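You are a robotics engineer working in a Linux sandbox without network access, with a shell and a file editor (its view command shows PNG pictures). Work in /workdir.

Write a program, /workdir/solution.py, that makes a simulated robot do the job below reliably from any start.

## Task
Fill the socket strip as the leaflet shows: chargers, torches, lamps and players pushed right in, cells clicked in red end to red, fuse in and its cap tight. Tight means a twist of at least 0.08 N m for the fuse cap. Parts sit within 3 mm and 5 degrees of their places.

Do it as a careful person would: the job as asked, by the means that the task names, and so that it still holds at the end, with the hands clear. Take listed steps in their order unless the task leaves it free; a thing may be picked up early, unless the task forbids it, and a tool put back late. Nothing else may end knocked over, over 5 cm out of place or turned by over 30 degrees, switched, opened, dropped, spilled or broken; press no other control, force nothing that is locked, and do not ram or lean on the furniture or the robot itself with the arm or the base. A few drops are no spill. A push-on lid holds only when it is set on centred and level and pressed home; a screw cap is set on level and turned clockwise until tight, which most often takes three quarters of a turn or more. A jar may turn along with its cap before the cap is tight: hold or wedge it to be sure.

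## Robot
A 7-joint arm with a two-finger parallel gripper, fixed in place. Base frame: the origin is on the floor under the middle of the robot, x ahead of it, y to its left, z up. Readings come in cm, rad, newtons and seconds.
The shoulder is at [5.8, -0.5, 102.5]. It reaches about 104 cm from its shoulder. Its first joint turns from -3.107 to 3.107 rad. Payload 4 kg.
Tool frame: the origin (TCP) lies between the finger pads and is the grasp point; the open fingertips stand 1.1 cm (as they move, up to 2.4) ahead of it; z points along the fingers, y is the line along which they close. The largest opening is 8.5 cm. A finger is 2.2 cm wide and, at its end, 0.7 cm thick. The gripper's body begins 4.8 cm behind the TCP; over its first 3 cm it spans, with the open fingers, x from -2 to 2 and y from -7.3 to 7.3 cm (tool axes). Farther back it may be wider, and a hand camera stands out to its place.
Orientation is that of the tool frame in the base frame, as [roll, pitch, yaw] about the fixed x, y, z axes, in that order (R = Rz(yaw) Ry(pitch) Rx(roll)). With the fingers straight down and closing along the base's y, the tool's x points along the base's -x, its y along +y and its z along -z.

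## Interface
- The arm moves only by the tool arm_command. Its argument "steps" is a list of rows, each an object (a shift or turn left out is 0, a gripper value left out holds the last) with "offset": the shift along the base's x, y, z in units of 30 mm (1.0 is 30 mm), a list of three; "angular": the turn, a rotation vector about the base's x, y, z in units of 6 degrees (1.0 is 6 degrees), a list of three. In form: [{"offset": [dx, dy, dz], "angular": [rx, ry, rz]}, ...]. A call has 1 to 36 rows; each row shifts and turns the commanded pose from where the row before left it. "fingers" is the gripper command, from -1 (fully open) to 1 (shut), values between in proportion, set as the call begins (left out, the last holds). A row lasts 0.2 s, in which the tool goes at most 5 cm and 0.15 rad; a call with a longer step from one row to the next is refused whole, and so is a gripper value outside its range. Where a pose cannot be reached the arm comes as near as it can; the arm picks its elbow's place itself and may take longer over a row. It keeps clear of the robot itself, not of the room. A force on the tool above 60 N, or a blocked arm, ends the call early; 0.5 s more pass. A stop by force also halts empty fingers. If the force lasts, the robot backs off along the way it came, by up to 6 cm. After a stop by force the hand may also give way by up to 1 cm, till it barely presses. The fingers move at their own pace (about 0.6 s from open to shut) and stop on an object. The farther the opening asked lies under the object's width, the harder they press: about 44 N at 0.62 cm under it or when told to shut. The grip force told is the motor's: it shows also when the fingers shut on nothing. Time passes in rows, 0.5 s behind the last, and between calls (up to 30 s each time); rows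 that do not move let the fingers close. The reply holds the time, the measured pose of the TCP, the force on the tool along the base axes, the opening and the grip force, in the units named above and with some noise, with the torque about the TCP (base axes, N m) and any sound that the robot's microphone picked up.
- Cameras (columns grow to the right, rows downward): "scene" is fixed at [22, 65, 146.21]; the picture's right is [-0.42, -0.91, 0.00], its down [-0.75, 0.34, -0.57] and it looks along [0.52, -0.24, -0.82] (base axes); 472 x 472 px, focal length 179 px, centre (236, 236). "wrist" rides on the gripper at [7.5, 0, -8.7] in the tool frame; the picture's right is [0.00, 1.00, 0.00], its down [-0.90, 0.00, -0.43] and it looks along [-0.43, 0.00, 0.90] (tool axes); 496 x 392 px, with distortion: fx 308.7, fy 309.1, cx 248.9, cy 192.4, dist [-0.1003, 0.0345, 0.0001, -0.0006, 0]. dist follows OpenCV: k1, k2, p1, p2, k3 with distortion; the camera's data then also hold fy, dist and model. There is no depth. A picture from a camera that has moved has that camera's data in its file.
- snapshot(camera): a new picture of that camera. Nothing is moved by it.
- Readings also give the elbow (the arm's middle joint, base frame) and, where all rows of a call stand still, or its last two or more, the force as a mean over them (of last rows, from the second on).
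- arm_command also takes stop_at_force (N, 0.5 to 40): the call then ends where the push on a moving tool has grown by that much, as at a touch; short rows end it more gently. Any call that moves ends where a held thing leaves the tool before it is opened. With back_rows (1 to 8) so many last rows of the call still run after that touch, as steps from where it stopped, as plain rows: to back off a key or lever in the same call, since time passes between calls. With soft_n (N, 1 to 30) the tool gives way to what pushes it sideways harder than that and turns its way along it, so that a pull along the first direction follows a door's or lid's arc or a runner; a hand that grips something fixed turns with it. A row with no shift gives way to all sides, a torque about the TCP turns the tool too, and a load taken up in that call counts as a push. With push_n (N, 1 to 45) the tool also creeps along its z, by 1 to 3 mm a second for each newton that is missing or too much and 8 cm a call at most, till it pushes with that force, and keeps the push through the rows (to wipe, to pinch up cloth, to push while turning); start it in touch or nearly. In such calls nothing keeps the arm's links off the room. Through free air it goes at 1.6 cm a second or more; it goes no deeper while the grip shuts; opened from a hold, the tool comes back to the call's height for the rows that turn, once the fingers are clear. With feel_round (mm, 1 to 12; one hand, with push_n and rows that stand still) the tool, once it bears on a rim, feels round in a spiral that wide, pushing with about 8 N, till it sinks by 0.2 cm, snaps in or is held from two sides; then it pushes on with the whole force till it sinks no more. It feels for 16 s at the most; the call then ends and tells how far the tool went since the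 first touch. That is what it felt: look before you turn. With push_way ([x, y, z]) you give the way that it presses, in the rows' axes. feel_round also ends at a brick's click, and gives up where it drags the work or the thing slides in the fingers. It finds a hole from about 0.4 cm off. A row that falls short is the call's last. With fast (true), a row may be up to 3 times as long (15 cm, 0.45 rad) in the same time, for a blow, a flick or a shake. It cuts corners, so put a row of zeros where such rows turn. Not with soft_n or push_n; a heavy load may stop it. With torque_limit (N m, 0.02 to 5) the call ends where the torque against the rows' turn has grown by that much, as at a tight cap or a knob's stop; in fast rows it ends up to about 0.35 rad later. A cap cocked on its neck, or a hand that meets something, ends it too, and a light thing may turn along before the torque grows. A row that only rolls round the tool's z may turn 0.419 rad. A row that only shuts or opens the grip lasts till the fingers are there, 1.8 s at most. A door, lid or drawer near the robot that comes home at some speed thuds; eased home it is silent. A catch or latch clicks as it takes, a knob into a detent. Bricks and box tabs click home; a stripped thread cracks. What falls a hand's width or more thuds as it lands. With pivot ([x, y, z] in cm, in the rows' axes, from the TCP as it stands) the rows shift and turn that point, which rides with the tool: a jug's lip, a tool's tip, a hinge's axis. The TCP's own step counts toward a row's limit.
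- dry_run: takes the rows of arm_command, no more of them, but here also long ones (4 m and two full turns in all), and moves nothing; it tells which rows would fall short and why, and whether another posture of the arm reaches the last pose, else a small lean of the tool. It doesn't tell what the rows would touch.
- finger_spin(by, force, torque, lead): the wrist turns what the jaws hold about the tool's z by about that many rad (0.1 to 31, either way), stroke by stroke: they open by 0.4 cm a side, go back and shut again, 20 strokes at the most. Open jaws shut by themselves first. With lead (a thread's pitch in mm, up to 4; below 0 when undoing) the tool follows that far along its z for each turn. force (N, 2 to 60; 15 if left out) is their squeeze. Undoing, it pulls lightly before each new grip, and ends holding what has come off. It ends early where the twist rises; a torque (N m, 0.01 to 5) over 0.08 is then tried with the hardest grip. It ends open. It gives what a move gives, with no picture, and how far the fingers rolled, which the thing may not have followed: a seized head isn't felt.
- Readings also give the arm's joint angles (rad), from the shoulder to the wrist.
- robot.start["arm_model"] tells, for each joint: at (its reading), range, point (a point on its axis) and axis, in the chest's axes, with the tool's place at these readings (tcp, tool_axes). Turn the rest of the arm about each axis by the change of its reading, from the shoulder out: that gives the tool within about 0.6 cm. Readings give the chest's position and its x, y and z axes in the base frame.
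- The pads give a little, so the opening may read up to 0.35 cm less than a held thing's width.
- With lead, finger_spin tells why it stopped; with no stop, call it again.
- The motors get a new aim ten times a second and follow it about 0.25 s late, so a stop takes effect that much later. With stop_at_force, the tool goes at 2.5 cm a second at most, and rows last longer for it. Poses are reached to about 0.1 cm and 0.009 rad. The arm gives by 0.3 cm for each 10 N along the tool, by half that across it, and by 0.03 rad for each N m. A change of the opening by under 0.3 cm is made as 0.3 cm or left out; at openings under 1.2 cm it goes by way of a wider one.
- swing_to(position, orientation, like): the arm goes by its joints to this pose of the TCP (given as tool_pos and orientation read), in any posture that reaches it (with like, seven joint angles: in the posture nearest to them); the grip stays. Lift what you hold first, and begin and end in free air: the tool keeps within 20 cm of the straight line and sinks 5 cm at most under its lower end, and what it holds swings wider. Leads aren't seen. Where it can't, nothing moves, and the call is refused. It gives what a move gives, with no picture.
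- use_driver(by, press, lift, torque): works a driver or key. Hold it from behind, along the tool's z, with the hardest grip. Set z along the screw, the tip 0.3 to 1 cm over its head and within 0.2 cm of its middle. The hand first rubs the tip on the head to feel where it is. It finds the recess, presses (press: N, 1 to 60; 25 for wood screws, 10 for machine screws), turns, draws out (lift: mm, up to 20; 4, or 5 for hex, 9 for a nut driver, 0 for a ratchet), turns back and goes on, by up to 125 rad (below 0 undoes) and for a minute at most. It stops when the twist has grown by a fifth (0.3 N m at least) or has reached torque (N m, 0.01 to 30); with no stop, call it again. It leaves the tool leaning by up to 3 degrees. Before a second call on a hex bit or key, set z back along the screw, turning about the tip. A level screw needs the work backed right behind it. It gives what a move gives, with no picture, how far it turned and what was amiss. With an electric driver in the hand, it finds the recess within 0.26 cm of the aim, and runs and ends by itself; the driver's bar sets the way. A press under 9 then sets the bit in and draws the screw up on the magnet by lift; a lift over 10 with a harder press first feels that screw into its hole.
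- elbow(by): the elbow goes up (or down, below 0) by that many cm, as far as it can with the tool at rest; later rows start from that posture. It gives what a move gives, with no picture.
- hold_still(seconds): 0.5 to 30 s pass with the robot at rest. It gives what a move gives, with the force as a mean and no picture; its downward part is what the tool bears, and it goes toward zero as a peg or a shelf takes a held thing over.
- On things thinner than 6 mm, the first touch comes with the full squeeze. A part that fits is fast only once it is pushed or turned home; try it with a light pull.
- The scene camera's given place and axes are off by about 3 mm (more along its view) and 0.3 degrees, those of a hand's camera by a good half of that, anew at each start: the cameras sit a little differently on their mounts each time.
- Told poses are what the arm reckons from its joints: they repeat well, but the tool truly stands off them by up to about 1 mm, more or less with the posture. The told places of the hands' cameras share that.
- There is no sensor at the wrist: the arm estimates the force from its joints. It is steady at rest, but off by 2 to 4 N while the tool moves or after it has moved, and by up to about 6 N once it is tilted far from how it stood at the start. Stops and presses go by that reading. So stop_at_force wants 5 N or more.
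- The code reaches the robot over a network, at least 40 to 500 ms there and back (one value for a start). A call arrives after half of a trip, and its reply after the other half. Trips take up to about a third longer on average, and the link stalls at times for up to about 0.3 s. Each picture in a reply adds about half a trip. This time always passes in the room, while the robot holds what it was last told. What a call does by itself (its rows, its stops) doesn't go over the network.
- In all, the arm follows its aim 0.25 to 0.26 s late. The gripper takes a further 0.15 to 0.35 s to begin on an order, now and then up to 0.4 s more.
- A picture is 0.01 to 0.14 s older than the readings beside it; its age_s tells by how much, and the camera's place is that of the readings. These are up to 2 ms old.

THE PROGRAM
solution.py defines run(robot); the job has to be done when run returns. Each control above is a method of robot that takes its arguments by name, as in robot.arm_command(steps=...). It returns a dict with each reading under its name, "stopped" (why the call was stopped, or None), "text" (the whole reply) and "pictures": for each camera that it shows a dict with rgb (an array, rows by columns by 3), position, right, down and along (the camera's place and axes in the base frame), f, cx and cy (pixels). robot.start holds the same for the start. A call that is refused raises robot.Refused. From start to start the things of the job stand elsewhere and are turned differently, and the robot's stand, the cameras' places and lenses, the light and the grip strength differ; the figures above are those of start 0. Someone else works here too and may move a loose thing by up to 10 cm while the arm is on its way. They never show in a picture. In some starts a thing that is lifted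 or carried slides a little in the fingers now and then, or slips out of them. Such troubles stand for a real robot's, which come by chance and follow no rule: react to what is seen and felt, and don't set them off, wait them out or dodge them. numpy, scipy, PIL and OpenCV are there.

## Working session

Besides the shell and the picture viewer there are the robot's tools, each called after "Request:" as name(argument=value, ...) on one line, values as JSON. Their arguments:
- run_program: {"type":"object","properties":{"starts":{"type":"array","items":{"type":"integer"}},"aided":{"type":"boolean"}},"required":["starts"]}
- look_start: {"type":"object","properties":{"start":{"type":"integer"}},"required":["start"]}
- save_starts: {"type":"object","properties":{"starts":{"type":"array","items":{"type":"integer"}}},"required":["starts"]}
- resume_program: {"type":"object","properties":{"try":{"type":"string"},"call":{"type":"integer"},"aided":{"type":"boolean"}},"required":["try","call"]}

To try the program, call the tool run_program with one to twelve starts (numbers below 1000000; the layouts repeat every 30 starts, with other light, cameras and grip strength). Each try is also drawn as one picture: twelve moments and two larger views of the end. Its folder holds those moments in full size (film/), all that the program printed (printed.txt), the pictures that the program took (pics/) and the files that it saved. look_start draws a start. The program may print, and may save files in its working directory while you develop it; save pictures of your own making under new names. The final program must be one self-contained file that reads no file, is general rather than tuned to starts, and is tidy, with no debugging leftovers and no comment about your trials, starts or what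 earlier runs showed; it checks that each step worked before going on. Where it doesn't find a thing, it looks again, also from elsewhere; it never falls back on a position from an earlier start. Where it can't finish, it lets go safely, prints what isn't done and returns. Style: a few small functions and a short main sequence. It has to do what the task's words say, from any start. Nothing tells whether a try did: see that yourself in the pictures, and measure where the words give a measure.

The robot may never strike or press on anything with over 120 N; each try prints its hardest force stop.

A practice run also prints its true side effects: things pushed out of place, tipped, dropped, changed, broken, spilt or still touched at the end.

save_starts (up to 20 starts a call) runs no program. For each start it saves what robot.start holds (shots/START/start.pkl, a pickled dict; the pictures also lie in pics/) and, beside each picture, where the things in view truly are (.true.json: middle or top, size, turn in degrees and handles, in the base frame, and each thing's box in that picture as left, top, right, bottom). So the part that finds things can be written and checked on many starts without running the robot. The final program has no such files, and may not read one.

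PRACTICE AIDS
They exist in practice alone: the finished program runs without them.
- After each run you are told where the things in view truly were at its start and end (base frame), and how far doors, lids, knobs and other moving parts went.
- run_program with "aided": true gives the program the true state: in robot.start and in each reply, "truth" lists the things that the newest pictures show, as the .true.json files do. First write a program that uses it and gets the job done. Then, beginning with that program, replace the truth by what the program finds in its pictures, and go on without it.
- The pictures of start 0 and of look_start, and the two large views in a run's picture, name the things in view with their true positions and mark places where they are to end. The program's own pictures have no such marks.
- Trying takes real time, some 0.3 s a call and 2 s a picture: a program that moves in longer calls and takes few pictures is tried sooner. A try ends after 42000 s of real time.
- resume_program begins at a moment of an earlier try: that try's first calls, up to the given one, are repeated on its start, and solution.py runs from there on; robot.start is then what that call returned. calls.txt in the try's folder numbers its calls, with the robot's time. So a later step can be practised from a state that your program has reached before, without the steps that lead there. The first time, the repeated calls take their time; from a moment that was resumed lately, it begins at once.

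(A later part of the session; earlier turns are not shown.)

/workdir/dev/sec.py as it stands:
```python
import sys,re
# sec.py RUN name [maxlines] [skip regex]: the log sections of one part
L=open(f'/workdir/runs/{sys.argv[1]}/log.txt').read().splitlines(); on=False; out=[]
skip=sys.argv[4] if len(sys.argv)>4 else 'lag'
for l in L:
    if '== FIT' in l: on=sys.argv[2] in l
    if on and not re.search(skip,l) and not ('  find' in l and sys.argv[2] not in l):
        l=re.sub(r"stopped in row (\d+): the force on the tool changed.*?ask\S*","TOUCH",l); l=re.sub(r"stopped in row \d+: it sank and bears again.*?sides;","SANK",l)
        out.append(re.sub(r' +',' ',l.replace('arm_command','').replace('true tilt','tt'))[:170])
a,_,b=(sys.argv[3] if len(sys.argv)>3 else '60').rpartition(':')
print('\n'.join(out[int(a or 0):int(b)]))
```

```bash
cd /workdir && cat src/f_work.py; cat dev/debug.py; cat dev/build.py; cat dev/lib.py
```

```text
# ---------------------------------------------------------------- the work

GLIMPSED, FOUND, STILL_THERE = 0.4, 0.5, 0.3
SEATED, TALLEST, TIGHT, PATIENCE = 0.45, 9, 0.3, 14
BEFORE_LAMP = {"green": "red torch", "orange": "pink player"}  # a tall lamp would be in the way of its neighbour


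class Part:
    """A part of the job. Its goals are pairs of a pose and the part that has to be in first, if any."""

    def __init__(self, name, kind, goals):
        self.name, self.kind, self.goals = name, KINDS[kind], goals
        self.pose, self.home, self.false_leads = None, None, []
        self.done, self.moves, self.setbacks = False, 0, 0

    @property
    def middle(self):
        return apply(self.pose, self.kind.shape.middle)

    def distance(self, point):
        return np.inf if self.pose is None else np.linalg.norm(self.middle - point)

    def toppled(self):
        return self.pose is None or angle(self.pose[:3, 2], Z) > 12


class Workcell:
    """The arm, its camera and the parts on the bench."""

    def __init__(self, robot, parts):
        self.robot, self.arm, self.parts, self.rng = robot, Arm(robot), parts, np.random.default_rng(0)
        self.camera_shift = pose((self.arm.told() @ CAMERA)[:3, 3] - robot.start["pictures"]["wrist"]["position"])
        self.mount, self.white, self.unknown_height = np.eye(4), None, TALLEST
        self.held = self.in_hand = self.held_width = None

    # ---- moving and looking

    def ground(self, *without):
        heights = FURNITURE.copy()
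        for part in self.parts:
            if part.pose is not None and part is not self.held and part not in without:
                pile(heights, part.kind.shape, part.pose)
        return heights

    def obstacles(self, *without):
        return np.maximum(np.maximum(self.ground(*without), KEEP_OUT), self.unknown_height)

    def carried_points(self):
        if not self.held:
            return HAND
        return np.vstack([*hand_points(self.held_width), np.float32(apply(self.in_hand, self.held.kind.shape.surface(0.7)))])

    def steer(self, goal):
        """Leads the hand through free air; tells whether its joints let it get there."""
        there = self.arm.travel(route(self.arm, goal, self.carried_points(), self.obstacles()))
        if self.arm.reply["stopped"] and not self.arm.out_of_reach:
            raise Setback(f"the arm was stopped on its way ({self.arm.reply['stopped']})")
        return there

    def travel(self, goal):
        """Takes the hand to the goal; if need be the arm changes its posture high over the bench."""
        if not self.steer(goal):
            first, second = (pose([np.clip(p[0, 3], -12, 12), -5, 30], p[:3, :3]) for p in (self.arm.aim, goal))
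            self.steer(first)
            if not (self.arm.swing(second) and self.steer(goal)):
                raise Setback("the arm cannot get there")

    def look(self):
        view = View(self.robot.snapshot(camera="wrist")["pictures"]["wrist"])
        view.told = self.camera_shift @ view.told
        view.pose, view.tool = (inverse(self.arm.bench) @ view.told @ end for end in (self.mount, inverse(CAMERA)))
        for shape in (fingers(round(self.arm.width, 1)), PALM):
            view.cover(shape, view.tool, 9 if self.white is None else 4)
        view.balance(strip_white(view) if self.white is None else self.white)
        return view

    def look_at(self, points, distance, wanted, other=None, without=()):
        self.travel(vantage(self.arm, points, distance, wanted, self.obstacles(), self.ground(*without), other))
        return self.look()

    # ---- finding things

    def find_bench(self):
        """Looks down from high up where the scene camera suggests, and then to both sides, till the strip is found."""
        guess, _ = likely_bench(View(self.robot.start["pictures"]["scene"]), self.rng)
        for aside in (0, -30, 30, -60, 60, -90, 90):
            self.arm.bench = spun(Z, np.degrees(np.arctan2(-guess[0, 3], guess[1, 3])) + aside) @ pose([0, 60, TABLE_HEIGHT])
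            with suppress(Setback):
                for height in (46, 38):
                    self.arm.swing(pose([0, -3, height]) @ spun(X, 180) @ inverse(CAMERA))
                    view = self.look()
                    view.pose = view.told
                    self.arm.bench, likeness = likely_bench(view, self.rng)
                    if likeness < 0.3:
                        raise Setback("the strip is not in view")
                return self.calibrate([self.look()])
        raise Setback("the socket strip was not found")

    def calibrate(self, views):
        """Looks at the strip from several sides, to learn where it is and how the camera sits on the hand."""
        for x, yaw, pitch in ((-14, 90, 25), (-10, 170, -10), (8, 90, -10), (4, 10, -10)):
            views.append(self.look_at(np.array([[x, STRIP_Y, STRIP_TOP]]), 24, spun(Z, yaw) @ spun(Y, -pitch) @ DOWN))
        bench, mount, fit = calibrated(views, self.arm.bench, np.eye(4))
        if fit < 0.4:
            raise Setback("the strip does not look as it should")
        self.arm.bench, self.mount, self.white = bench, mount, np.median([strip_white(view) for view in views], axis=0)

    def survey(self):
        """Looks along the bench for all parts that are not in yet; if one is missing, also over and behind the strip."""
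        self.unknown_height, views, wanted = TALLEST, [], [part for part in self.parts if not part.done]
        for y in (-8, 8):
            views += [self.look_at(np.array([[x, y, 0]]), 37, spun(Z, 90) @ spun(Y, -pitch) @ DOWN)
                      for x, pitch in zip(np.linspace(-30, 33, 8), (30, 10) * 4)]
            for part in sorted(wanted, key=lambda part: (part.pose is None, -part.kind.shape.radius)):
                self.find(part, views, GLIMPSED)
            wanted = [part for part in wanted if part.pose is None]
            if not wanted:
                break
        self.unknown_height = 0

    def find(self, part, views, enough):
        ground, middle = self.ground(part), part.kind.shape.middle
        likely = [seat for seat in part.kind.seats if ground[map_cells(apply(seat, middle))] < apply(seat, middle)[2]]
        likely += [part.pose] * (part.pose is not None)
        score, at = locate(part.kind, likely, part.false_leads, views, ground, self.rng)
        part.pose = part.kind.levelled(at) if score > enough else None
        part.home = part.pose if part.home is None else part.home

    def in_view(self, part):
        """Whether a new picture shows the part where it is thought to be."""
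        return agreement(part.kind.shape, part.pose[None], [self.look()], 0.2, self.ground(part))[0] > STILL_THERE

    def examine(self, part):
        """Takes two close looks at the part; if it is not where it was, searches the bench for it."""
        for attempt in range(5):
            if part.pose is None or self.unknown_height:
                self.survey()
            if part.pose is None:
                part.false_leads = []
                continue
            points, before, views = apply(part.pose, part.kind.shape.skin[0][::8]), part.middle, []
            yaw = self.rng.uniform(20, 160) if attempt or part.setbacks else np.clip(heading(self.arm.aim), 30, 150)
            for roll in (20, -20):
                views.append(self.look_at(points, 19, spun(Z, yaw) @ DOWN @ spun(X, roll), views[0] if views else None, [part]))
            self.find(part, views, FOUND)
            if part.distance(before) < 2:
                part.false_leads = []
                return
            part.false_leads += [before] * (part.pose is None)
        raise Setback("it was not found")

    # ---- handling things

    def pick(self, part, tool, in_hand, width):
        self.travel(hover(tool, way_out(tool), HAND, self.obstacles()))
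        if not self.in_view(part):
            raise Setback("it has been moved")
        self.arm.grip(width + 2 * GAP)
        if not (self.arm.lower(tool, 1.0) or self.arm.lower(tool, 1.0) or self.short_of(tool) < 0.25):
            raise Setback("the fingers met something on their way down")
        self.arm.grip(0)
        if not -0.5 < self.arm.width - width < 0.3:
            raise Setback(f"the fingers closed to {self.arm.width} cm, not {width} cm")
        off = (inverse(tool) @ self.arm.tool)[:3, 3] * [1, 0, 1]
        self.held, self.in_hand, self.held_width = part, pose(-off) @ in_hand, width
        self.lift()
        self.see_hold()

    def lift(self):
        self.check_hold()
        self.arm.move(hover(self.arm.aim, Z, self.carried_points(), self.obstacles()), 0.8)
        self.check_hold()

    def check_hold(self):
        if self.held and (self.arm.width < max(self.held_width - 0.9, 0.2) or "left the tool" in str(self.arm.reply["stopped"])):
            self.held.pose, self.held = None, None
        if not self.held:
            raise Setback("it slipped out of the fingers")

    def let_go(self):
        """Opens the fingers a little, draws them off, and opens them wide."""
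        if self.held:
            self.held.pose = self.arm.tool @ self.in_hand
        self.arm.grip(min(self.arm.width + 2 * GAP + 0.2, OPEN))
        self.held = None
        self.arm.move(hover(self.arm.aim, way_out(self.arm.aim), HAND, self.obstacles()), 1.0)
        self.arm.grip(OPEN)

    def see_hold(self):
        """Looks whether the part has slid down between the fingers; only a clear picture is believed."""
        view, slides = self.look(), np.arange(-0.2, 2.1, 0.1)
        poses = pose(-np.outer(slides, way_out(view.tool))) @ view.tool @ self.in_hand
        scores = agreement(self.held.kind.shape, poses, [view], 0.1)
        if scores.max() > 1.25 * scores[slides < 0.25].max():
            self.in_hand = inverse(view.tool) @ poses[scores.argmax()]

    def carry(self, place, final):
        """Brings the held part over the place; gives the tool's pose with the part there."""
        planner = Planner(self.arm, self.held.kind, self.obstacles(), holding=True)
        for _ in range(3):
            before = self.in_hand
            tools, costs = planner.holds(place, inverse(before)[None], [self.held_width], final)
            if costs.min() == np.inf:
                raise Setback("it cannot be put there as it is held")
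            tool = tools[(costs + swing_angle(tools, self.arm.aim) / 120).argmin(), 0]
            self.travel(hover(tool, Z, self.carried_points(), planner.heights))
            self.check_hold()
            self.see_hold()
            if self.in_hand is before:
                return tool
        raise Setback("it keeps sliding in the fingers")

    def short_of(self, tool):
        return self.arm.tool[2, 3] - tool[2, 3]

    def put(self, place, final):
        """Lowers the held part into its place; at its goal it is clicked in or screwed on."""
        part, tool = self.held, self.carry(place, final)
        self.arm.heard = ""
        self.arm.lower(tool, 2.8)
        self.check_hold()
        if final and part.kind is KINDS["cap"]:
            self.screw_on(tool)
        elif final and part.kind.push:
            if self.short_of(tool) > part.kind.entry and "snap" not in self.arm.heard:
                self.arm.seek(tool)
            self.arm.press(part.kind.push)
            if "snap" not in self.arm.heard:
                raise Setback("it did not click in")
        elif self.short_of(tool) > SEATED and (final or part.kind.is_seat(place)):
            self.arm.seek(tool)
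            self.arm.press(12)
            if self.short_of(tool) > SEATED:
                raise Setback("it did not go down into its place")
        self.check_hold()
        self.let_go()
        if final:
            part.pose = place
            part.done = self.in_view(part)

    def screw_on(self, tool):
        """Sets the cap on its thread and turns it clockwise, stroke by stroke, till two strokes running end at the torque."""
        self.arm.feel_round()
        if self.short_of(tool) > SEATED:
            raise Setback("it did not go onto its thread")
        start, turned, stops = pose(self.arm.tool[:3, 3] - 0.1 * Z, tool[:3, :3]), 0.0, 0
        axis = pose(apply(start @ self.in_hand, np.zeros(3)))

        def stroke(first, last, sunk):
            steps = np.linspace(first, last, int(abs(last - first) / 5) + 2)
            return pose(np.outer(sunk + steps, -Z * PITCH / 360)) @ axis @ spun(Z, -steps) @ inverse(axis) @ start

        self.arm.move(start, 0.2)
        while turned < 6 * 360:
            self.arm.follow(stroke(0, 15 * STROKE, turned)[1:], torque_limit=TIGHT)
            stops, gone = (stops + 1) * ("torque" in str(self.arm.reply["stopped"])), swing_angle(self.arm.tool, start)
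            if stops and not turned:
                self.arm.follow(stroke(gone, 0, 0))
                raise Setback("it jammed on its thread")
            turned += gone
            if stops > 1 and gone < 25:
                return
            self.arm.grip(self.held_width + 2 * GAP)
            self.arm.follow(stroke(gone, 0, turned))
            self.arm.grip(0)
            self.check_hold()
        raise Setback("it does not get tight")

    # ---- the steps

    def goals(self, part):
        """The goals that are ready for the part, those first that lie on the side of the strip where it lay on the tray."""
        done = {other.name: other.pose for other in self.parts if other.done}
        free = [at for at, host in part.goals if host in (None, *done) and not any(at is taken for taken in done.values())]
        side = 0 if part.home is None else part.home[1, 3] - SHELF_Y
        return sorted(free, key=lambda at: side * (STRIP_Y - at[1, 3]))

    def take(self, part, goal):
        """Picks the part up so that it can go to the goal or to a place on the way; gives that place."""
        planner = Planner(self.arm, part.kind, self.obstacles(part))
        grasp, place = planner.first_move(part.pose, goal, lambda count: 2 * part.setbacks * self.rng.random(count))
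        self.pick(part, *grasp)
        return place

    def put_aside(self, keep_clear=0):
        planner = Planner(self.arm, self.held.kind, np.maximum(self.obstacles(), keep_clear), holding=True)
        self.put(planner.way_station(self.arm.tool @ self.in_hand, self.in_hand, self.held_width), False)

    def make_room(self, part):
        """Moves the nearest loose part away from one that the hand cannot get at."""
        other = min(self.parts, key=lambda other: np.inf if other.done or other is part else other.distance(part.middle))
        if other.done or other is part or other.distance(part.middle) > 10:
            raise Setback("there is no way to take it")
        self.examine(other)
        self.take(other, other.pose)
        self.put_aside(np.float32(np.hypot(MAP_X - part.middle[0], MAP_Y - part.middle[1]) < 8) * TALLEST)

    def advance(self, part):
        """Takes the part to its goal or, if no one grasp serves for that, to a place on the way."""
        self.examine(part)
        goals = self.goals(part)
        try:
            place = self.take(part, goals[0])
        except Cramped:
            return self.make_room(part)
        final = np.allclose(place, goals[0])
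        for place in (goals[:1] * 2 + goals[::-1] + goals[:1] if final else [place] * 2):
            try:
                return self.put(place, final)
            except Setback as setback:
                print(f"{part.name}: {setback}")
                self.lift()
        part.setbacks += 1
        self.put_aside()

    def recover(self):
        """Sets down whatever is still in the hand and draws the hand off. The bench has to be surveyed anew."""
        with suppress(Setback):
            self.check_hold()
            self.arm.move(raised(self.arm.aim, -self.arm.aim[2, 3]), 0.5, stop_at_force=TOUCH)
        with suppress(Setback):
            self.let_go()
        self.unknown_height = TALLEST

    def fit(self, step):
        """Works through the parts of a step, those that stand upright first, and starts a part over after a setback."""
        while left := [part for part in step if not part.done and part.moves < PATIENCE and self.goals(part)]:
            part = min(left, key=lambda part: part.setbacks + part.toppled())
            part.moves += 1
            try:
                self.advance(part)
            except Setback as setback:
                print(f"{part.name}: {setback}")
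                part.setbacks += 1
                self.recover()


def leaflet():
    """The parts, step by step."""
    sockets = {colour: pose([x, STRIP_Y, STRIP_TOP]) for colour, x in zip(CHARGER_ORDER, SOCKET_X)}
    ports = {colour: [(sockets[host] @ pose([x, 0, CHARGER_TOP]), BEFORE_LAMP.get(colour, f"{host} charger"))]
             for host in PORTS for colour, x in zip(PORTS[host], PORT_X)}
    bays = [(sockets[host] @ pose([0, y, BAY_FLOOR + 0.72]) @ ON_X, f"{host} charger") for host in ("teal", "purple") for y in BAY_Y]
    gadgets = (("blue player", "red torch", "green lamp"), ("pink player", "orange lamp", "yellow torch"))
    return [[Part("fuse", "fuse", [(pose([HOLDER_X, STRIP_Y, 3.15]), None)])],
            [Part("fuse cap", "cap", [(pose([HOLDER_X, STRIP_Y, 4.3]), "fuse")])],
            [Part(f"{colour} charger", colour, [(sockets[colour], None)]) for colour in CHARGER_ORDER],
            [Part(f"cell {number}", "cell", bays) for number in (1, 2, 3, 4)],
            *([Part(name, name.split()[0], ports[name.split()[0]]) for name in names] for names in gadgets)]


def run(robot):
    steps = leaflet()
    cell = Workcell(robot, [part for step in steps for part in step])
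    try:
        cell.find_bench()
        for step in steps:
            cell.fit(step)
        cell.travel(pose([0, -5, 30]) @ spun(Z, 90) @ DOWN)
    except Setback as setback:
        print(f"Stopped: {setback}")
    missing = [part.name for part in cell.parts if not part.done]
    print(f"Not done: {', '.join(missing)}." if missing else "All parts are in.")


# ================= development logging (not part of the final program)
import pickle, time, traceback
np.set_printoptions(precision=2, suppress=True, linewidth=200)
LOG = open("log.txt", "w"); META = []; TRUTH = {}; STATE = {}
_print = print
def log(*a):
    c = STATE.get("cell"); t = c.arm.reply.get("time_s", 0) if c else 0
    _print("%4.0f" % t, *a, file=LOG); LOG.flush()
def print(*a):
    log("PRINT", *a)
    if a[0].startswith(("Not done", "All parts", "Stopped")): _print(*a)
def tw(e): return np.concatenate([e[:3, 3], np.degrees(turn_vector(e[:3, :3]))])
def describe(at):
    return "%s lean %.0f slant %.0f yaw %.0f" % (at[:3, 3], angle(at[:3, 2], -Z), 90 - angle(at[:3, 1], Z), np.degrees(np.arctan2(at[1, 0], at[0, 0])))
def true_err(c, part, at):
    if at is None: return ""
    mid = apply(at, part.kind.shape.middle); key = "rechargeable" if part.name.startswith("cell") else "fuse cap" if part.name == "fuse cap" else part.name.split()[0]
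    T = [t for t in TRUTH.get("last") or [] if (t["name"] == "fuse" if part.name == "fuse" else t["name"].startswith(key))]
    s = "at %s tilt %.0f" % (mid, angle(at[:3, 2], Z))
    if not T: return s
    t = min(T, key=lambda t: np.linalg.norm(apply(inverse(c.arm.bench), t["centre"]) - mid))
    return s + " err %s true tilt %d" % (mid - apply(inverse(c.arm.bench), t["centre"]), t["tilt"])
class Spy:
    def __init__(s, robot): s.robot, s.start, s.Refused, s.n = robot, robot.start, robot.Refused, 0
    def __getattr__(s, name):
        def call(**kw):
            r = getattr(s.robot, name)(**kw); s.n += 1
            if r.get("truth") is not None:
                TRUTH["last"] = r["truth"] + [t for t in TRUTH.get("last") or [] if t["name"] not in [u["name"] for u in r["truth"]]]
            known = ('stopped','text','time_s','tool_pos','orientation','ft_force','ft_torque','width','finger_force','joint angles','elbow','pictures','truth','chest position','chest axes',"joints allow a turn about the tool's z of",'mean force','stops so far')
            more = {k: v for k, v in r.items() if k not in known and 'stopped' not in k}
            if name != "snapshot" and (r["stopped"] and "stop_at_force" not in kw or more or "push_n" in kw or name == "elbow"):
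                log("      #%d" % s.n, name, "z %.2f" % (r["tool_pos"][2] - STATE["cell"].arm.bench[2, 3]), "F", r["ft_force"], "Tz", r["ft_torque"][2], "w", r["width"], (r["stopped"] or "")[:70], str(more or "").replace("the tool went since the first touch", "went")[:330])
            return r
        return call
def wrap(cls, name, after=None, before=None):
    if not hasattr(cls, name): return
    old = getattr(cls, name)
    def new(self, *a, **k):
        memo = before(self, *a, **k) if before else None; t = time.process_time()
        r = old(self, *a, **k); STATE["cpu"] = time.process_time() - t
        if after: after(self, r, memo, *a, **k)
        return r
    setattr(cls, name, new)
def saw(c, v, memo, *a):
    META.append(dict(v2=1, call=c.robot.n, pose=v.pose, tool=v.tool, told=v.told, width=c.arm.width, white=c.white, bench=c.arm.bench, mount=c.mount, truth=TRUTH.get("last"),
                     parts=[(p.name, p.pose, p.done) for p in c.parts], shift=c.camera_shift, held=c.held and c.held.name, in_hand=c.in_hand)); v.number = len(META) - 1
    pickle.dump(META, open("meta.pkl", "wb"))
wrap(Workcell, "__init__", lambda c, r, m, *a: STATE.update(cell=c))
wrap(Workcell, "look", saw)
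wrap(Workcell, "calibrate", lambda c, r, m, *a: log("bench", tw(c.arm.bench), "mount", tw(c.mount), "white", c.white))
_locate = locate
def locate(*a):
    r = _locate(*a); STATE["score"] = r[0]; return r
_agreement = agreement
def agreement(*a, **k):
    r = STATE["agree"] = _agreement(*a, **k); return r
wrap(Workcell, "find", lambda c, r, m, part, views, enough: log("  find" if enough == FOUND else "  glimpse", part.name, "%.2f" % STATE["score"], true_err(c, part, part.pose), "views", [v.number for v in views][-2:]))
wrap(Workcell, "in_view", lambda c, r, m, part: log("  in_view %.2f" % STATE["agree"][0], part.name, true_err(c, part, part.pose), "view", len(META) - 1))
wrap(Workcell, "advance", None, lambda c, part: log("== FIT", part.name, "#%d" % c.robot.n, "view", len(META) - 1))
wrap(Workcell, "make_room", None, lambda c, part: log("  MAKE ROOM"))
wrap(Workcell, "survey", None, lambda c: log("== SURVEY #%d" % c.robot.n))
wrap(Arm, "swing", lambda a, r, m, goal: log("  swing", r, describe(goal), m, "->", a.reply["joint angles"]), lambda a, goal: a.reply["joint angles"])
wrap(Arm, "tap", lambda a, r, m, touch: log("      tap", touch[:2, 3], "z %.2f" % r, "F", a.reply["ft_force"][2]))
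wrap(Arm, "lower", lambda a, r, m, goal, g: log("      lower", r, "off", (a.tool - goal)[:3, 3], "%.1f" % swing_angle(a.tool, goal), "F", a.reply["ft_force"][2], "J", np.array(a.reply["joint angles"])))
_move = Arm.move
def move(a, goal, step=2.5, **o):
    r = _move(a, goal, step, **o)
    if step == 0.17: STATE.setdefault("press", []).append("%.2f/%.0f" % (a.tool[2, 3], a.reply["ft_force"][2]))
    return r
Arm.move = move
wrap(Arm, "press", lambda a, r, m, f: log("      press", " ".join(STATE.pop("press", [])), "end %.2f/%.0f" % (a.tool[2, 3], a.reply["ft_force"][2]), a.heard))
def hold_note(c, r, m):
    s = STATE["agree"]
    log("  hold %.2f best %.2f at %.1f" % (s[:5].max(), s.max(), s.argmax() * 0.1 - 0.2), "" if c.in_hand is m else "SLID", "w", c.arm.width, true_err(c, c.held, META[-1]["tool"] @ c.in_hand), "view", len(META) - 1)
wrap(Workcell, "see_hold", hold_note, lambda c: c.in_hand)
wrap(Planner, "first_move", lambda p, r, m, at, goal, *a: log("  plan", describe(r[0][0]), "w", r[0][2], "askew %.0f" % (0 if p.kind.twins is ROUND else swing_angle(r[0][0] @ r[0][1], at)), "-> goal" if np.allclose(r[1], goal) else "-> %s" % tw(r[1]), "%.1fs" % STATE["cpu"]))
wrap(Workcell, "carry", lambda c, r, m, *a: log("  put", describe(r)))
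_run = run
def run(robot):
    try: _run(Spy(robot))
    except Exception: log(traceback.format_exc()); raise
    log("END cpu %.0f" % time.process_time(), "setbacks", {p.name: p.setbacks for p in STATE["cell"].parts if p.setbacks})
def restored(robot, run_dir, view):
    m = pickle.load(open("/workdir/runs/%s/meta.pkl" % run_dir, "rb"))[view]; steps = leaflet()
    start = dict(robot.start); s0 = pickle.load(open("/workdir/shots/%d/start.pkl" % (int(run_dir.split("start")[1]) % 30), "rb"))
    spy = Spy(robot); spy.start = {**s0, **start, "pictures": s0["pictures"]}
    c = Workcell(spy, [p for s in steps for p in s]); c.arm.bench, c.mount, c.white, c.unknown_height = m["bench"], m["mount"], m["white"], 0
    c.camera_shift = m.get("shift", pose(-(s0["pictures"]["wrist"]["position"] - (pose(s0["tool_pos"], Rotation.from_euler("xyz", s0["orientation"]).as_matrix()) @ CAMERA)[:3, 3])))
    for p, (n, at, done) in zip(c.parts, m["parts"]):
        p.pose, p.done, p.home = at, done, at
        if done: p.pose = min((g for g, _ in p.goals), key=lambda g: abs(g - at).sum())
        if n == m["held"] and not done and not c.held: c.held, c.in_hand, c.held_width = p, m["in_hand"], round(m["width"], 1)
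    return c, steps
def say(c, tag=""):
    r = c.arm.reply; _print(tag, c.arm.tool[:3, 3], "F", r["ft_force"], "T", r["ft_torque"], "w", r["width"], r.get("heard", ""), (r["stopped"] or "")[:60])

def part_named(c, name): return next(p for p in c.parts if p.name == name)
def force(c):
    c.arm.reply = c.robot.hold_still(seconds=0.6); return c.arm.bench[:3, :3].T @ c.arm.reply["ft_force"]
import glob,sys
s=''.join(open(f).read() for f in sorted(glob.glob('/workdir/src/*.py')))
for extra in sys.argv[1:]: s+=open(f'/workdir/dev/{extra}.py').read()
open('/workdir/solution.py','w').write(s); compile(s,'solution.py','exec'); print(len(s.splitlines()),'lines')
import sys,glob,pickle,time,json
sys.path.insert(0,'/workdir/dev')
for f in sorted(glob.glob('/workdir/src/*.py')): exec(compile(open(f).read(),f,'exec'))
from mont import mont
np.set_printoptions(precision=2,suppress=True,linewidth=170)
def true_bench(i):
    T=json.load(open(f'/workdir/shots/{i%30}/pics/000_scene.true.json'))
    return T
def bench_of(things):
    ref={'pink':-3.6,'blue':-8.6,'orange':-18.6,'green':-28.6}
    for t in things:
        c=t['name'].split()[0]
        if c in ref and t['tilt']==0: return pose(t['centre'][:2]+[73])@spun(Z,t['yaw'])@pose([-ref[c],8.5,0])
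def true_bench(i): return bench_of(json.load(open(f'/workdir/shots/{i%30}/pics/000_scene.true.json'))['things'])
def start_offset(i):
    s=pickle.load(open(f'/workdir/shots/{i}/start.pkl','rb'))
    tool=pose(s['tool_pos'],Rotation.from_euler('xyz',s['orientation']).as_matrix())
    return s['pictures']['wrist']['position']-(tool@CAMERA)[:3,3]
def load7(i):
    P=pickle.load(open(f'/workdir/runs/007_start{i}/pics.pkl','rb')); off=start_offset(i); V=[]
    for p in P:
        v=View(p['pic']); v.pose=v.told=pose(-off)@v.told; v.cover(fingers(8.5),v.told@inverse(CAMERA),6); V.append(v)
    return P,V
def tw(e): return np.concatenate([e[:3,3],np.degrees(turn_vector(e[:3,:3]))])
def draw(view,items,scale=2,centre=None,half=60):
    im=np.uint8(view.rgb.clip(0,255)); x0=y0=0
    if centre is not None:
        c=view.project(np.array(centre,float)); x0,y0=int(c[0])-half,int(c[1])-half
        im=cv2.warpAffine(im,np.float32([[1,0,-x0],[0,1,-y0]]),(2*half,2*half))
    im=cv2.resize(im,None,fx=scale,fy=scale,interpolation=cv2.INTER_CUBIC)
    for shape,at in items:
        if at is None: continue
        pts=shape.outline(apply(inverse(at),view.pose[:3,3]))[0]
        for p in (view.project(apply(at,pts))-[x0,y0]+.5)*scale-.5:
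            if abs(p).max()<5000: cv2.circle(im,(int(p[0]*8),int(p[1]*8)),6,(0,255,0),-1,cv2.LINE_AA,3)
    return im
def truth_of(P):
    T={}
    for p in P[:5]:
        B=pose(p['o']+[0,0,73],p['B'])
        for t in p['truth']:
            n=t['name']; k='cell' if 'rechargeable' in n else 'cap' if 'cap' in n else n.split()[0]
            c=apply(inverse(B),t['centre']); L=T.setdefault(k,[])
            L[:]=[x for x in L if k=='cell' and np.linalg.norm(x[0]-c)>1]+[(c,t['tilt'],(t['yaw']-np.degrees(np.arctan2(B[1,0],B[0,0]))+180)%360-180)]
    return T
def cal7(i):
    P,V=load7(i); b,m,white=pickle.load(open('/workdir/dev/cal7.pkl','rb'))[i]
    for v in V:
        v.cover(Shape(WRIST.solids[0]),v.told@inverse(CAMERA),6); v.balance(white); v.pose=inverse(b)@v.told@m
    return P,V
import os
def meta(run): return pickle.load(open(f'/workdir/runs/{run}/meta.pkl','rb'))
def view_of(run,n,M=None):
    M=M or meta(run); m=M[n]; fs=sorted(glob.glob(f'/workdir/runs/{run}/pics/*_wrist.png'),key=lambda f:int(os.path.basename(f).split('_')[0]))
    f=fs[n+1]; pic=json.load(open(f[:-3]+'json')); pic['rgb']=cv2.imread(f)[...,::-1]; v=View(pic); v.pose,v.tool,v.told=m['pose'],m['tool'],m['told']
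    for s in (fingers(round(m['width'],1)),PALM): v.cover(s,v.tool,4)
    v.balance(m['white']); return v
def parts_of(m):
    P=[p for s in leaflet() for p in s]
    for p,(n,at,done) in zip(P,m['parts']):
        p.pose,p.done=at,done
        if at is not None and 'v2' not in m and n.split()[-1] in ('torch','lamp','player'): p.pose=at@pose(-.3*Z)
    return {p.name:p for p in P}
def ground_of(P,*without):
    h=FURNITURE.copy()
    for p in P.values():
        if p.pose is not None and p.name not in without: pile(h,p.kind.shape,p.pose)
    return h
def truth_at(m,key):
    t=[t for t in m['truth'] if key in t['name']][0]; return apply(inverse(m['bench']),t['centre']),t['tilt'],(t['yaw']-np.degrees(np.arctan2(m['bench'][1,0],m['bench'][0,0]))+180)%360-180
```

```bash
cd /workdir && python dev/sec.py 023_start2 "fuse" | cut -c1-260 | head -120; cat dev/x.py; cat dev/ed.py
```

```text
 32 == FIT fuse #13 view 6
 32 == SURVEY #13
 58 glimpse teal charger 0.70 at [20.69 -0.1 3.84] tilt 4 err [-0.06 -0.11 -0.06] tt 0 views [13, 14]
 58 glimpse purple charger 0.92 at [-10.38 -0. 3.87] tilt 1 err [-0.02 0. -0.03] tt 0 views [13, 14]
 58 glimpse black charger 0.87 at [-0.05 0.04 3.67] tilt 1 err [-0.15 0.04 -0.02] tt 0 views [13, 14]
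 58 glimpse white charger 0.76 at [-27.25 2.93 2.4 ] tilt 90 err [ 0.02 0.05 -0. ] tt 90 views [13, 14]
 58 glimpse grey charger 0.85 at [10.46 -0.02 3.65] tilt 0 err [-0.03 0.05 -0.05] tt 0 views [13, 14]
 58 glimpse green lamp 0.75 at [-28.64 -8.53 4.74] tilt 0 err [-0.04 -0.03 0.03] tt 0 views [13, 14]
 58 glimpse orange lamp 0.65 at [-18.64 -8.53 4.73] tilt 1 err [-0.01 0.04 0.03] tt 0 views [13, 14]
 58 glimpse red torch 0.87 at [-15.49 -12.56 0.8 ] tilt 85 err [-0.04 0.04 -0. ] tt 85 views [13, 14]
 58 glimpse yellow torch 0.76 at [-22.71 -4.66 0.8 ] tilt 85 err [-0.05 0.02 -0. ] tt 85 views [13, 14]
 58 glimpse blue player 0.74 at [-8.63 -8.52 3.96] tilt 0 err [-0.04 0.04 0.06] tt 0 views [13, 14]
 58 glimpse pink player 0.79 at [-3.64 -8.51 3.95] tilt 0 err [-0.07 -0.02 0.05] tt 0 views [13, 14]
 58 glimpse cell 1 0.92 at [17.89 -6.37 1.87] tilt 90 err [ 0.03 0.06 -0.03] tt 8 views [13, 14]
 58 glimpse cell 2 0.92 at [ 9.31 -6.21 1.85] tilt 90 err [-0.13 0.01 -0.05] tt 8 views [13, 14]
 58 glimpse cell 3 0.88 at [ 9.39 -10.79 1.87] tilt 90 err [ 0.02 0.03 -0.03] tt 8 views [13, 14]
 58 glimpse cell 4 0.84 at [ 17.82 -10.57 1.85] tilt 90 err [-0.1 0.03 -0.05] tt 8 views [13, 14]
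 58 glimpse fuse cap 0.78 at [32.77 9.05 1.09] tilt 0 err [-0.07 0.06 -0.01] tt 0 views [13, 14]
 58 glimpse fuse 0.76 at [24.35 -8.5 2.06] tilt 0 err [-0.08 -0.02 -0.04] tt 0 views [13, 14]
 88 find fuse 0.77 at [24.36 -8.51 2.05] tilt 0 err [-0.07 -0.03 -0.05] tt 0 views [15, 16]
 88 plan [24.37 -8.52 5. ] lean 0 slant -0 yaw 60 w 0.6 askew 0 -> goal 0.5s
 93 in_view 0.61 fuse at [24.36 -8.51 2.05] tilt 0 err [-0.07 -0.03 -0.05] tt 0 view 17
 99 lower True off [0.01 0.02 0.02] 0.2 F -2.5 J [-1.24 0.9 0.22 1.37 -0.22 0.9 0.2 ]
 102 hold 0.46 best 0.46 at 0.0 w 0.63 at [24.37 -8.46 4.57] tilt 0 err [-0.06 0.02 -0.03] tt 0 view 18
 109 hold 0.44 best 0.44 at 0.1 w 0.63 at [-22.34 9.45 7.44] tilt 0 err [-0.1 -0.01 0.04] tt 0 view 19
 109 put [-22.33 9.51 7.36] lean 0 slant 0 yaw 60
 113 lower False off [-0.07 0.06 1.45] 0.2 F -0.9 J [-0.47 1.12 0.26 0.72 -0.25 1.32 -0.66]
 116 tap [-22.45 9.29] z 8.80 F 2.2
 119 tap [-22.2 9.72] z 8.80 F 6.2
 122 tap [-22.33 9.51] z 8.80 F 4.9
 125 tap [-22.44 9.71] z 8.80 F 4.3
 128 tap [-22.09 9.51] z 8.80 F 3.0
 131 tap [-22.56 9.5 ] z 8.82 F 5.7
 134 tap [-22.22 9.3 ] z 8.78 F 4.9
 137 tap [-22.08 9.94] z 8.80 F 1.3
 140 tap [-22.58 9.07] z 8.81 F 3.1
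 143 tap [-22.31 9.93] z 8.79 F 2.7
 146 tap [-21.97 9.73] z 8.80 F 3.3
 149 tap [-22.69 9.28] z 8.80 F 1.6
 152 tap [-22.34 9.08] z 8.80 F 2.0
 155 tap [-22.67 9.71] z 8.81 F 0.9
 158 tap [-21.98 9.31] z 8.79 F 3.0
 161 tap [-22.19 10.15] z 8.79 F 1.6
 164 tap [-21.84 9.95] z 8.79 F 0.4
 167 tap [-22.81 9.06] z 8.80 F 1.3
 170 tap [-22.47 8.86] z 8.77 F 0.2
 173 tap [-22.55 9.92] z 8.77 F 0.6
 176 tap [-21.86 9.52] z 8.78 F 0.5
 179 tap [-22.8 9.49] z 8.78 F 1.8
 182 tap [-22.11 9.09] z 8.78 F -1.2
 185 tap [-21.95 10.16] z 8.74 F -2.7
 194 press 8.53/-2 8.39/-1 8.17/0 8.17/4 8.17/7 8.17/9 8.17/13 end 8.57/-1 
 194 PRINT fuse: it did not go down into its place
 196 hold 0.41 best 0.44 at 0.3 w 0.63 at [-22.29 9.44 7.95] tilt 0 err [-0.12 -0.09 -0.05] tt 4 view 20
 196 put [-22.33 9.51 7.36] lean 0 slant 0 yaw 60
 201 lower False off [0.01 0.03 1.4 ] 0.2 F 1.1 J [-0.47 1.12 0.25 0.71 -0.23 1.33 -0.67]
 204 tap [-22.45 9.29] z 8.27 F -2.3
 207 tap [-22.2 9.72] z 8.75 F 5.9
 210 tap [-22.33 9.51] z 8.73 F 2.8
 213 tap [-22.45 9.29] z 8.37 F -1.9
def run(robot):
    c, steps = restored(robot, "019_start2", 22); a = c.arm
    c.see_hold(); goal = pose([HOLDER_X, STRIP_Y, 4.3]); tool = min((goal @ t @ inverse(c.in_hand) for t in c.held.kind.twins), key=lambda t: swing_angle(t, a.aim))
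    for dx, dy in [(x, 0) for x in (.6, .3, -.3, -.15, .15)] + [(0, y) for y in (-.3, .3, 0)]:
        t = pose([dx, dy, 0]) @ tool
        a.move(raised(t, 1.0), 0.5); a.move(raised(t, .8), 0.2); f0 = force(c); a.commanded = a.told(); out = []
        for h in (0.3, 0, -0.3):
            a.move(raised(t, h), 0.1); f = force(c) - f0; out.append("%s F%s" % ((a.tool - tool)[:3, 3], f.round()))
        _print(dx, dy, " | ".join(out), a.heard)
    def show(tag):
        _print(tag, (a.tool - tool)[:3, 3], tw(a.tool @ inverse(tool))[3:], "F", (a.bench[:3, :3].T @ a.reply["ft_force"]).round(), "w", a.width, a.heard, str(a.reply["stopped"])[:60], a.reply["time_s"])
    for f in (4, 6, 8, 12, 16, 2):
        a.call(a.robot.arm_command, None, steps=[{}] * 5, push_n=f, push_way=[0, 0, -1]); show(f); c.look(); _print(describe_err(c))
def sub(f,a,b,n=1):
    p=f if f.startswith('/') else '/workdir/src/'+f; s=open(p).read(); assert a in s,(f,a); open(p,'w').write(s.replace(a,b) if n==0 else s.replace(a,b,n))
```

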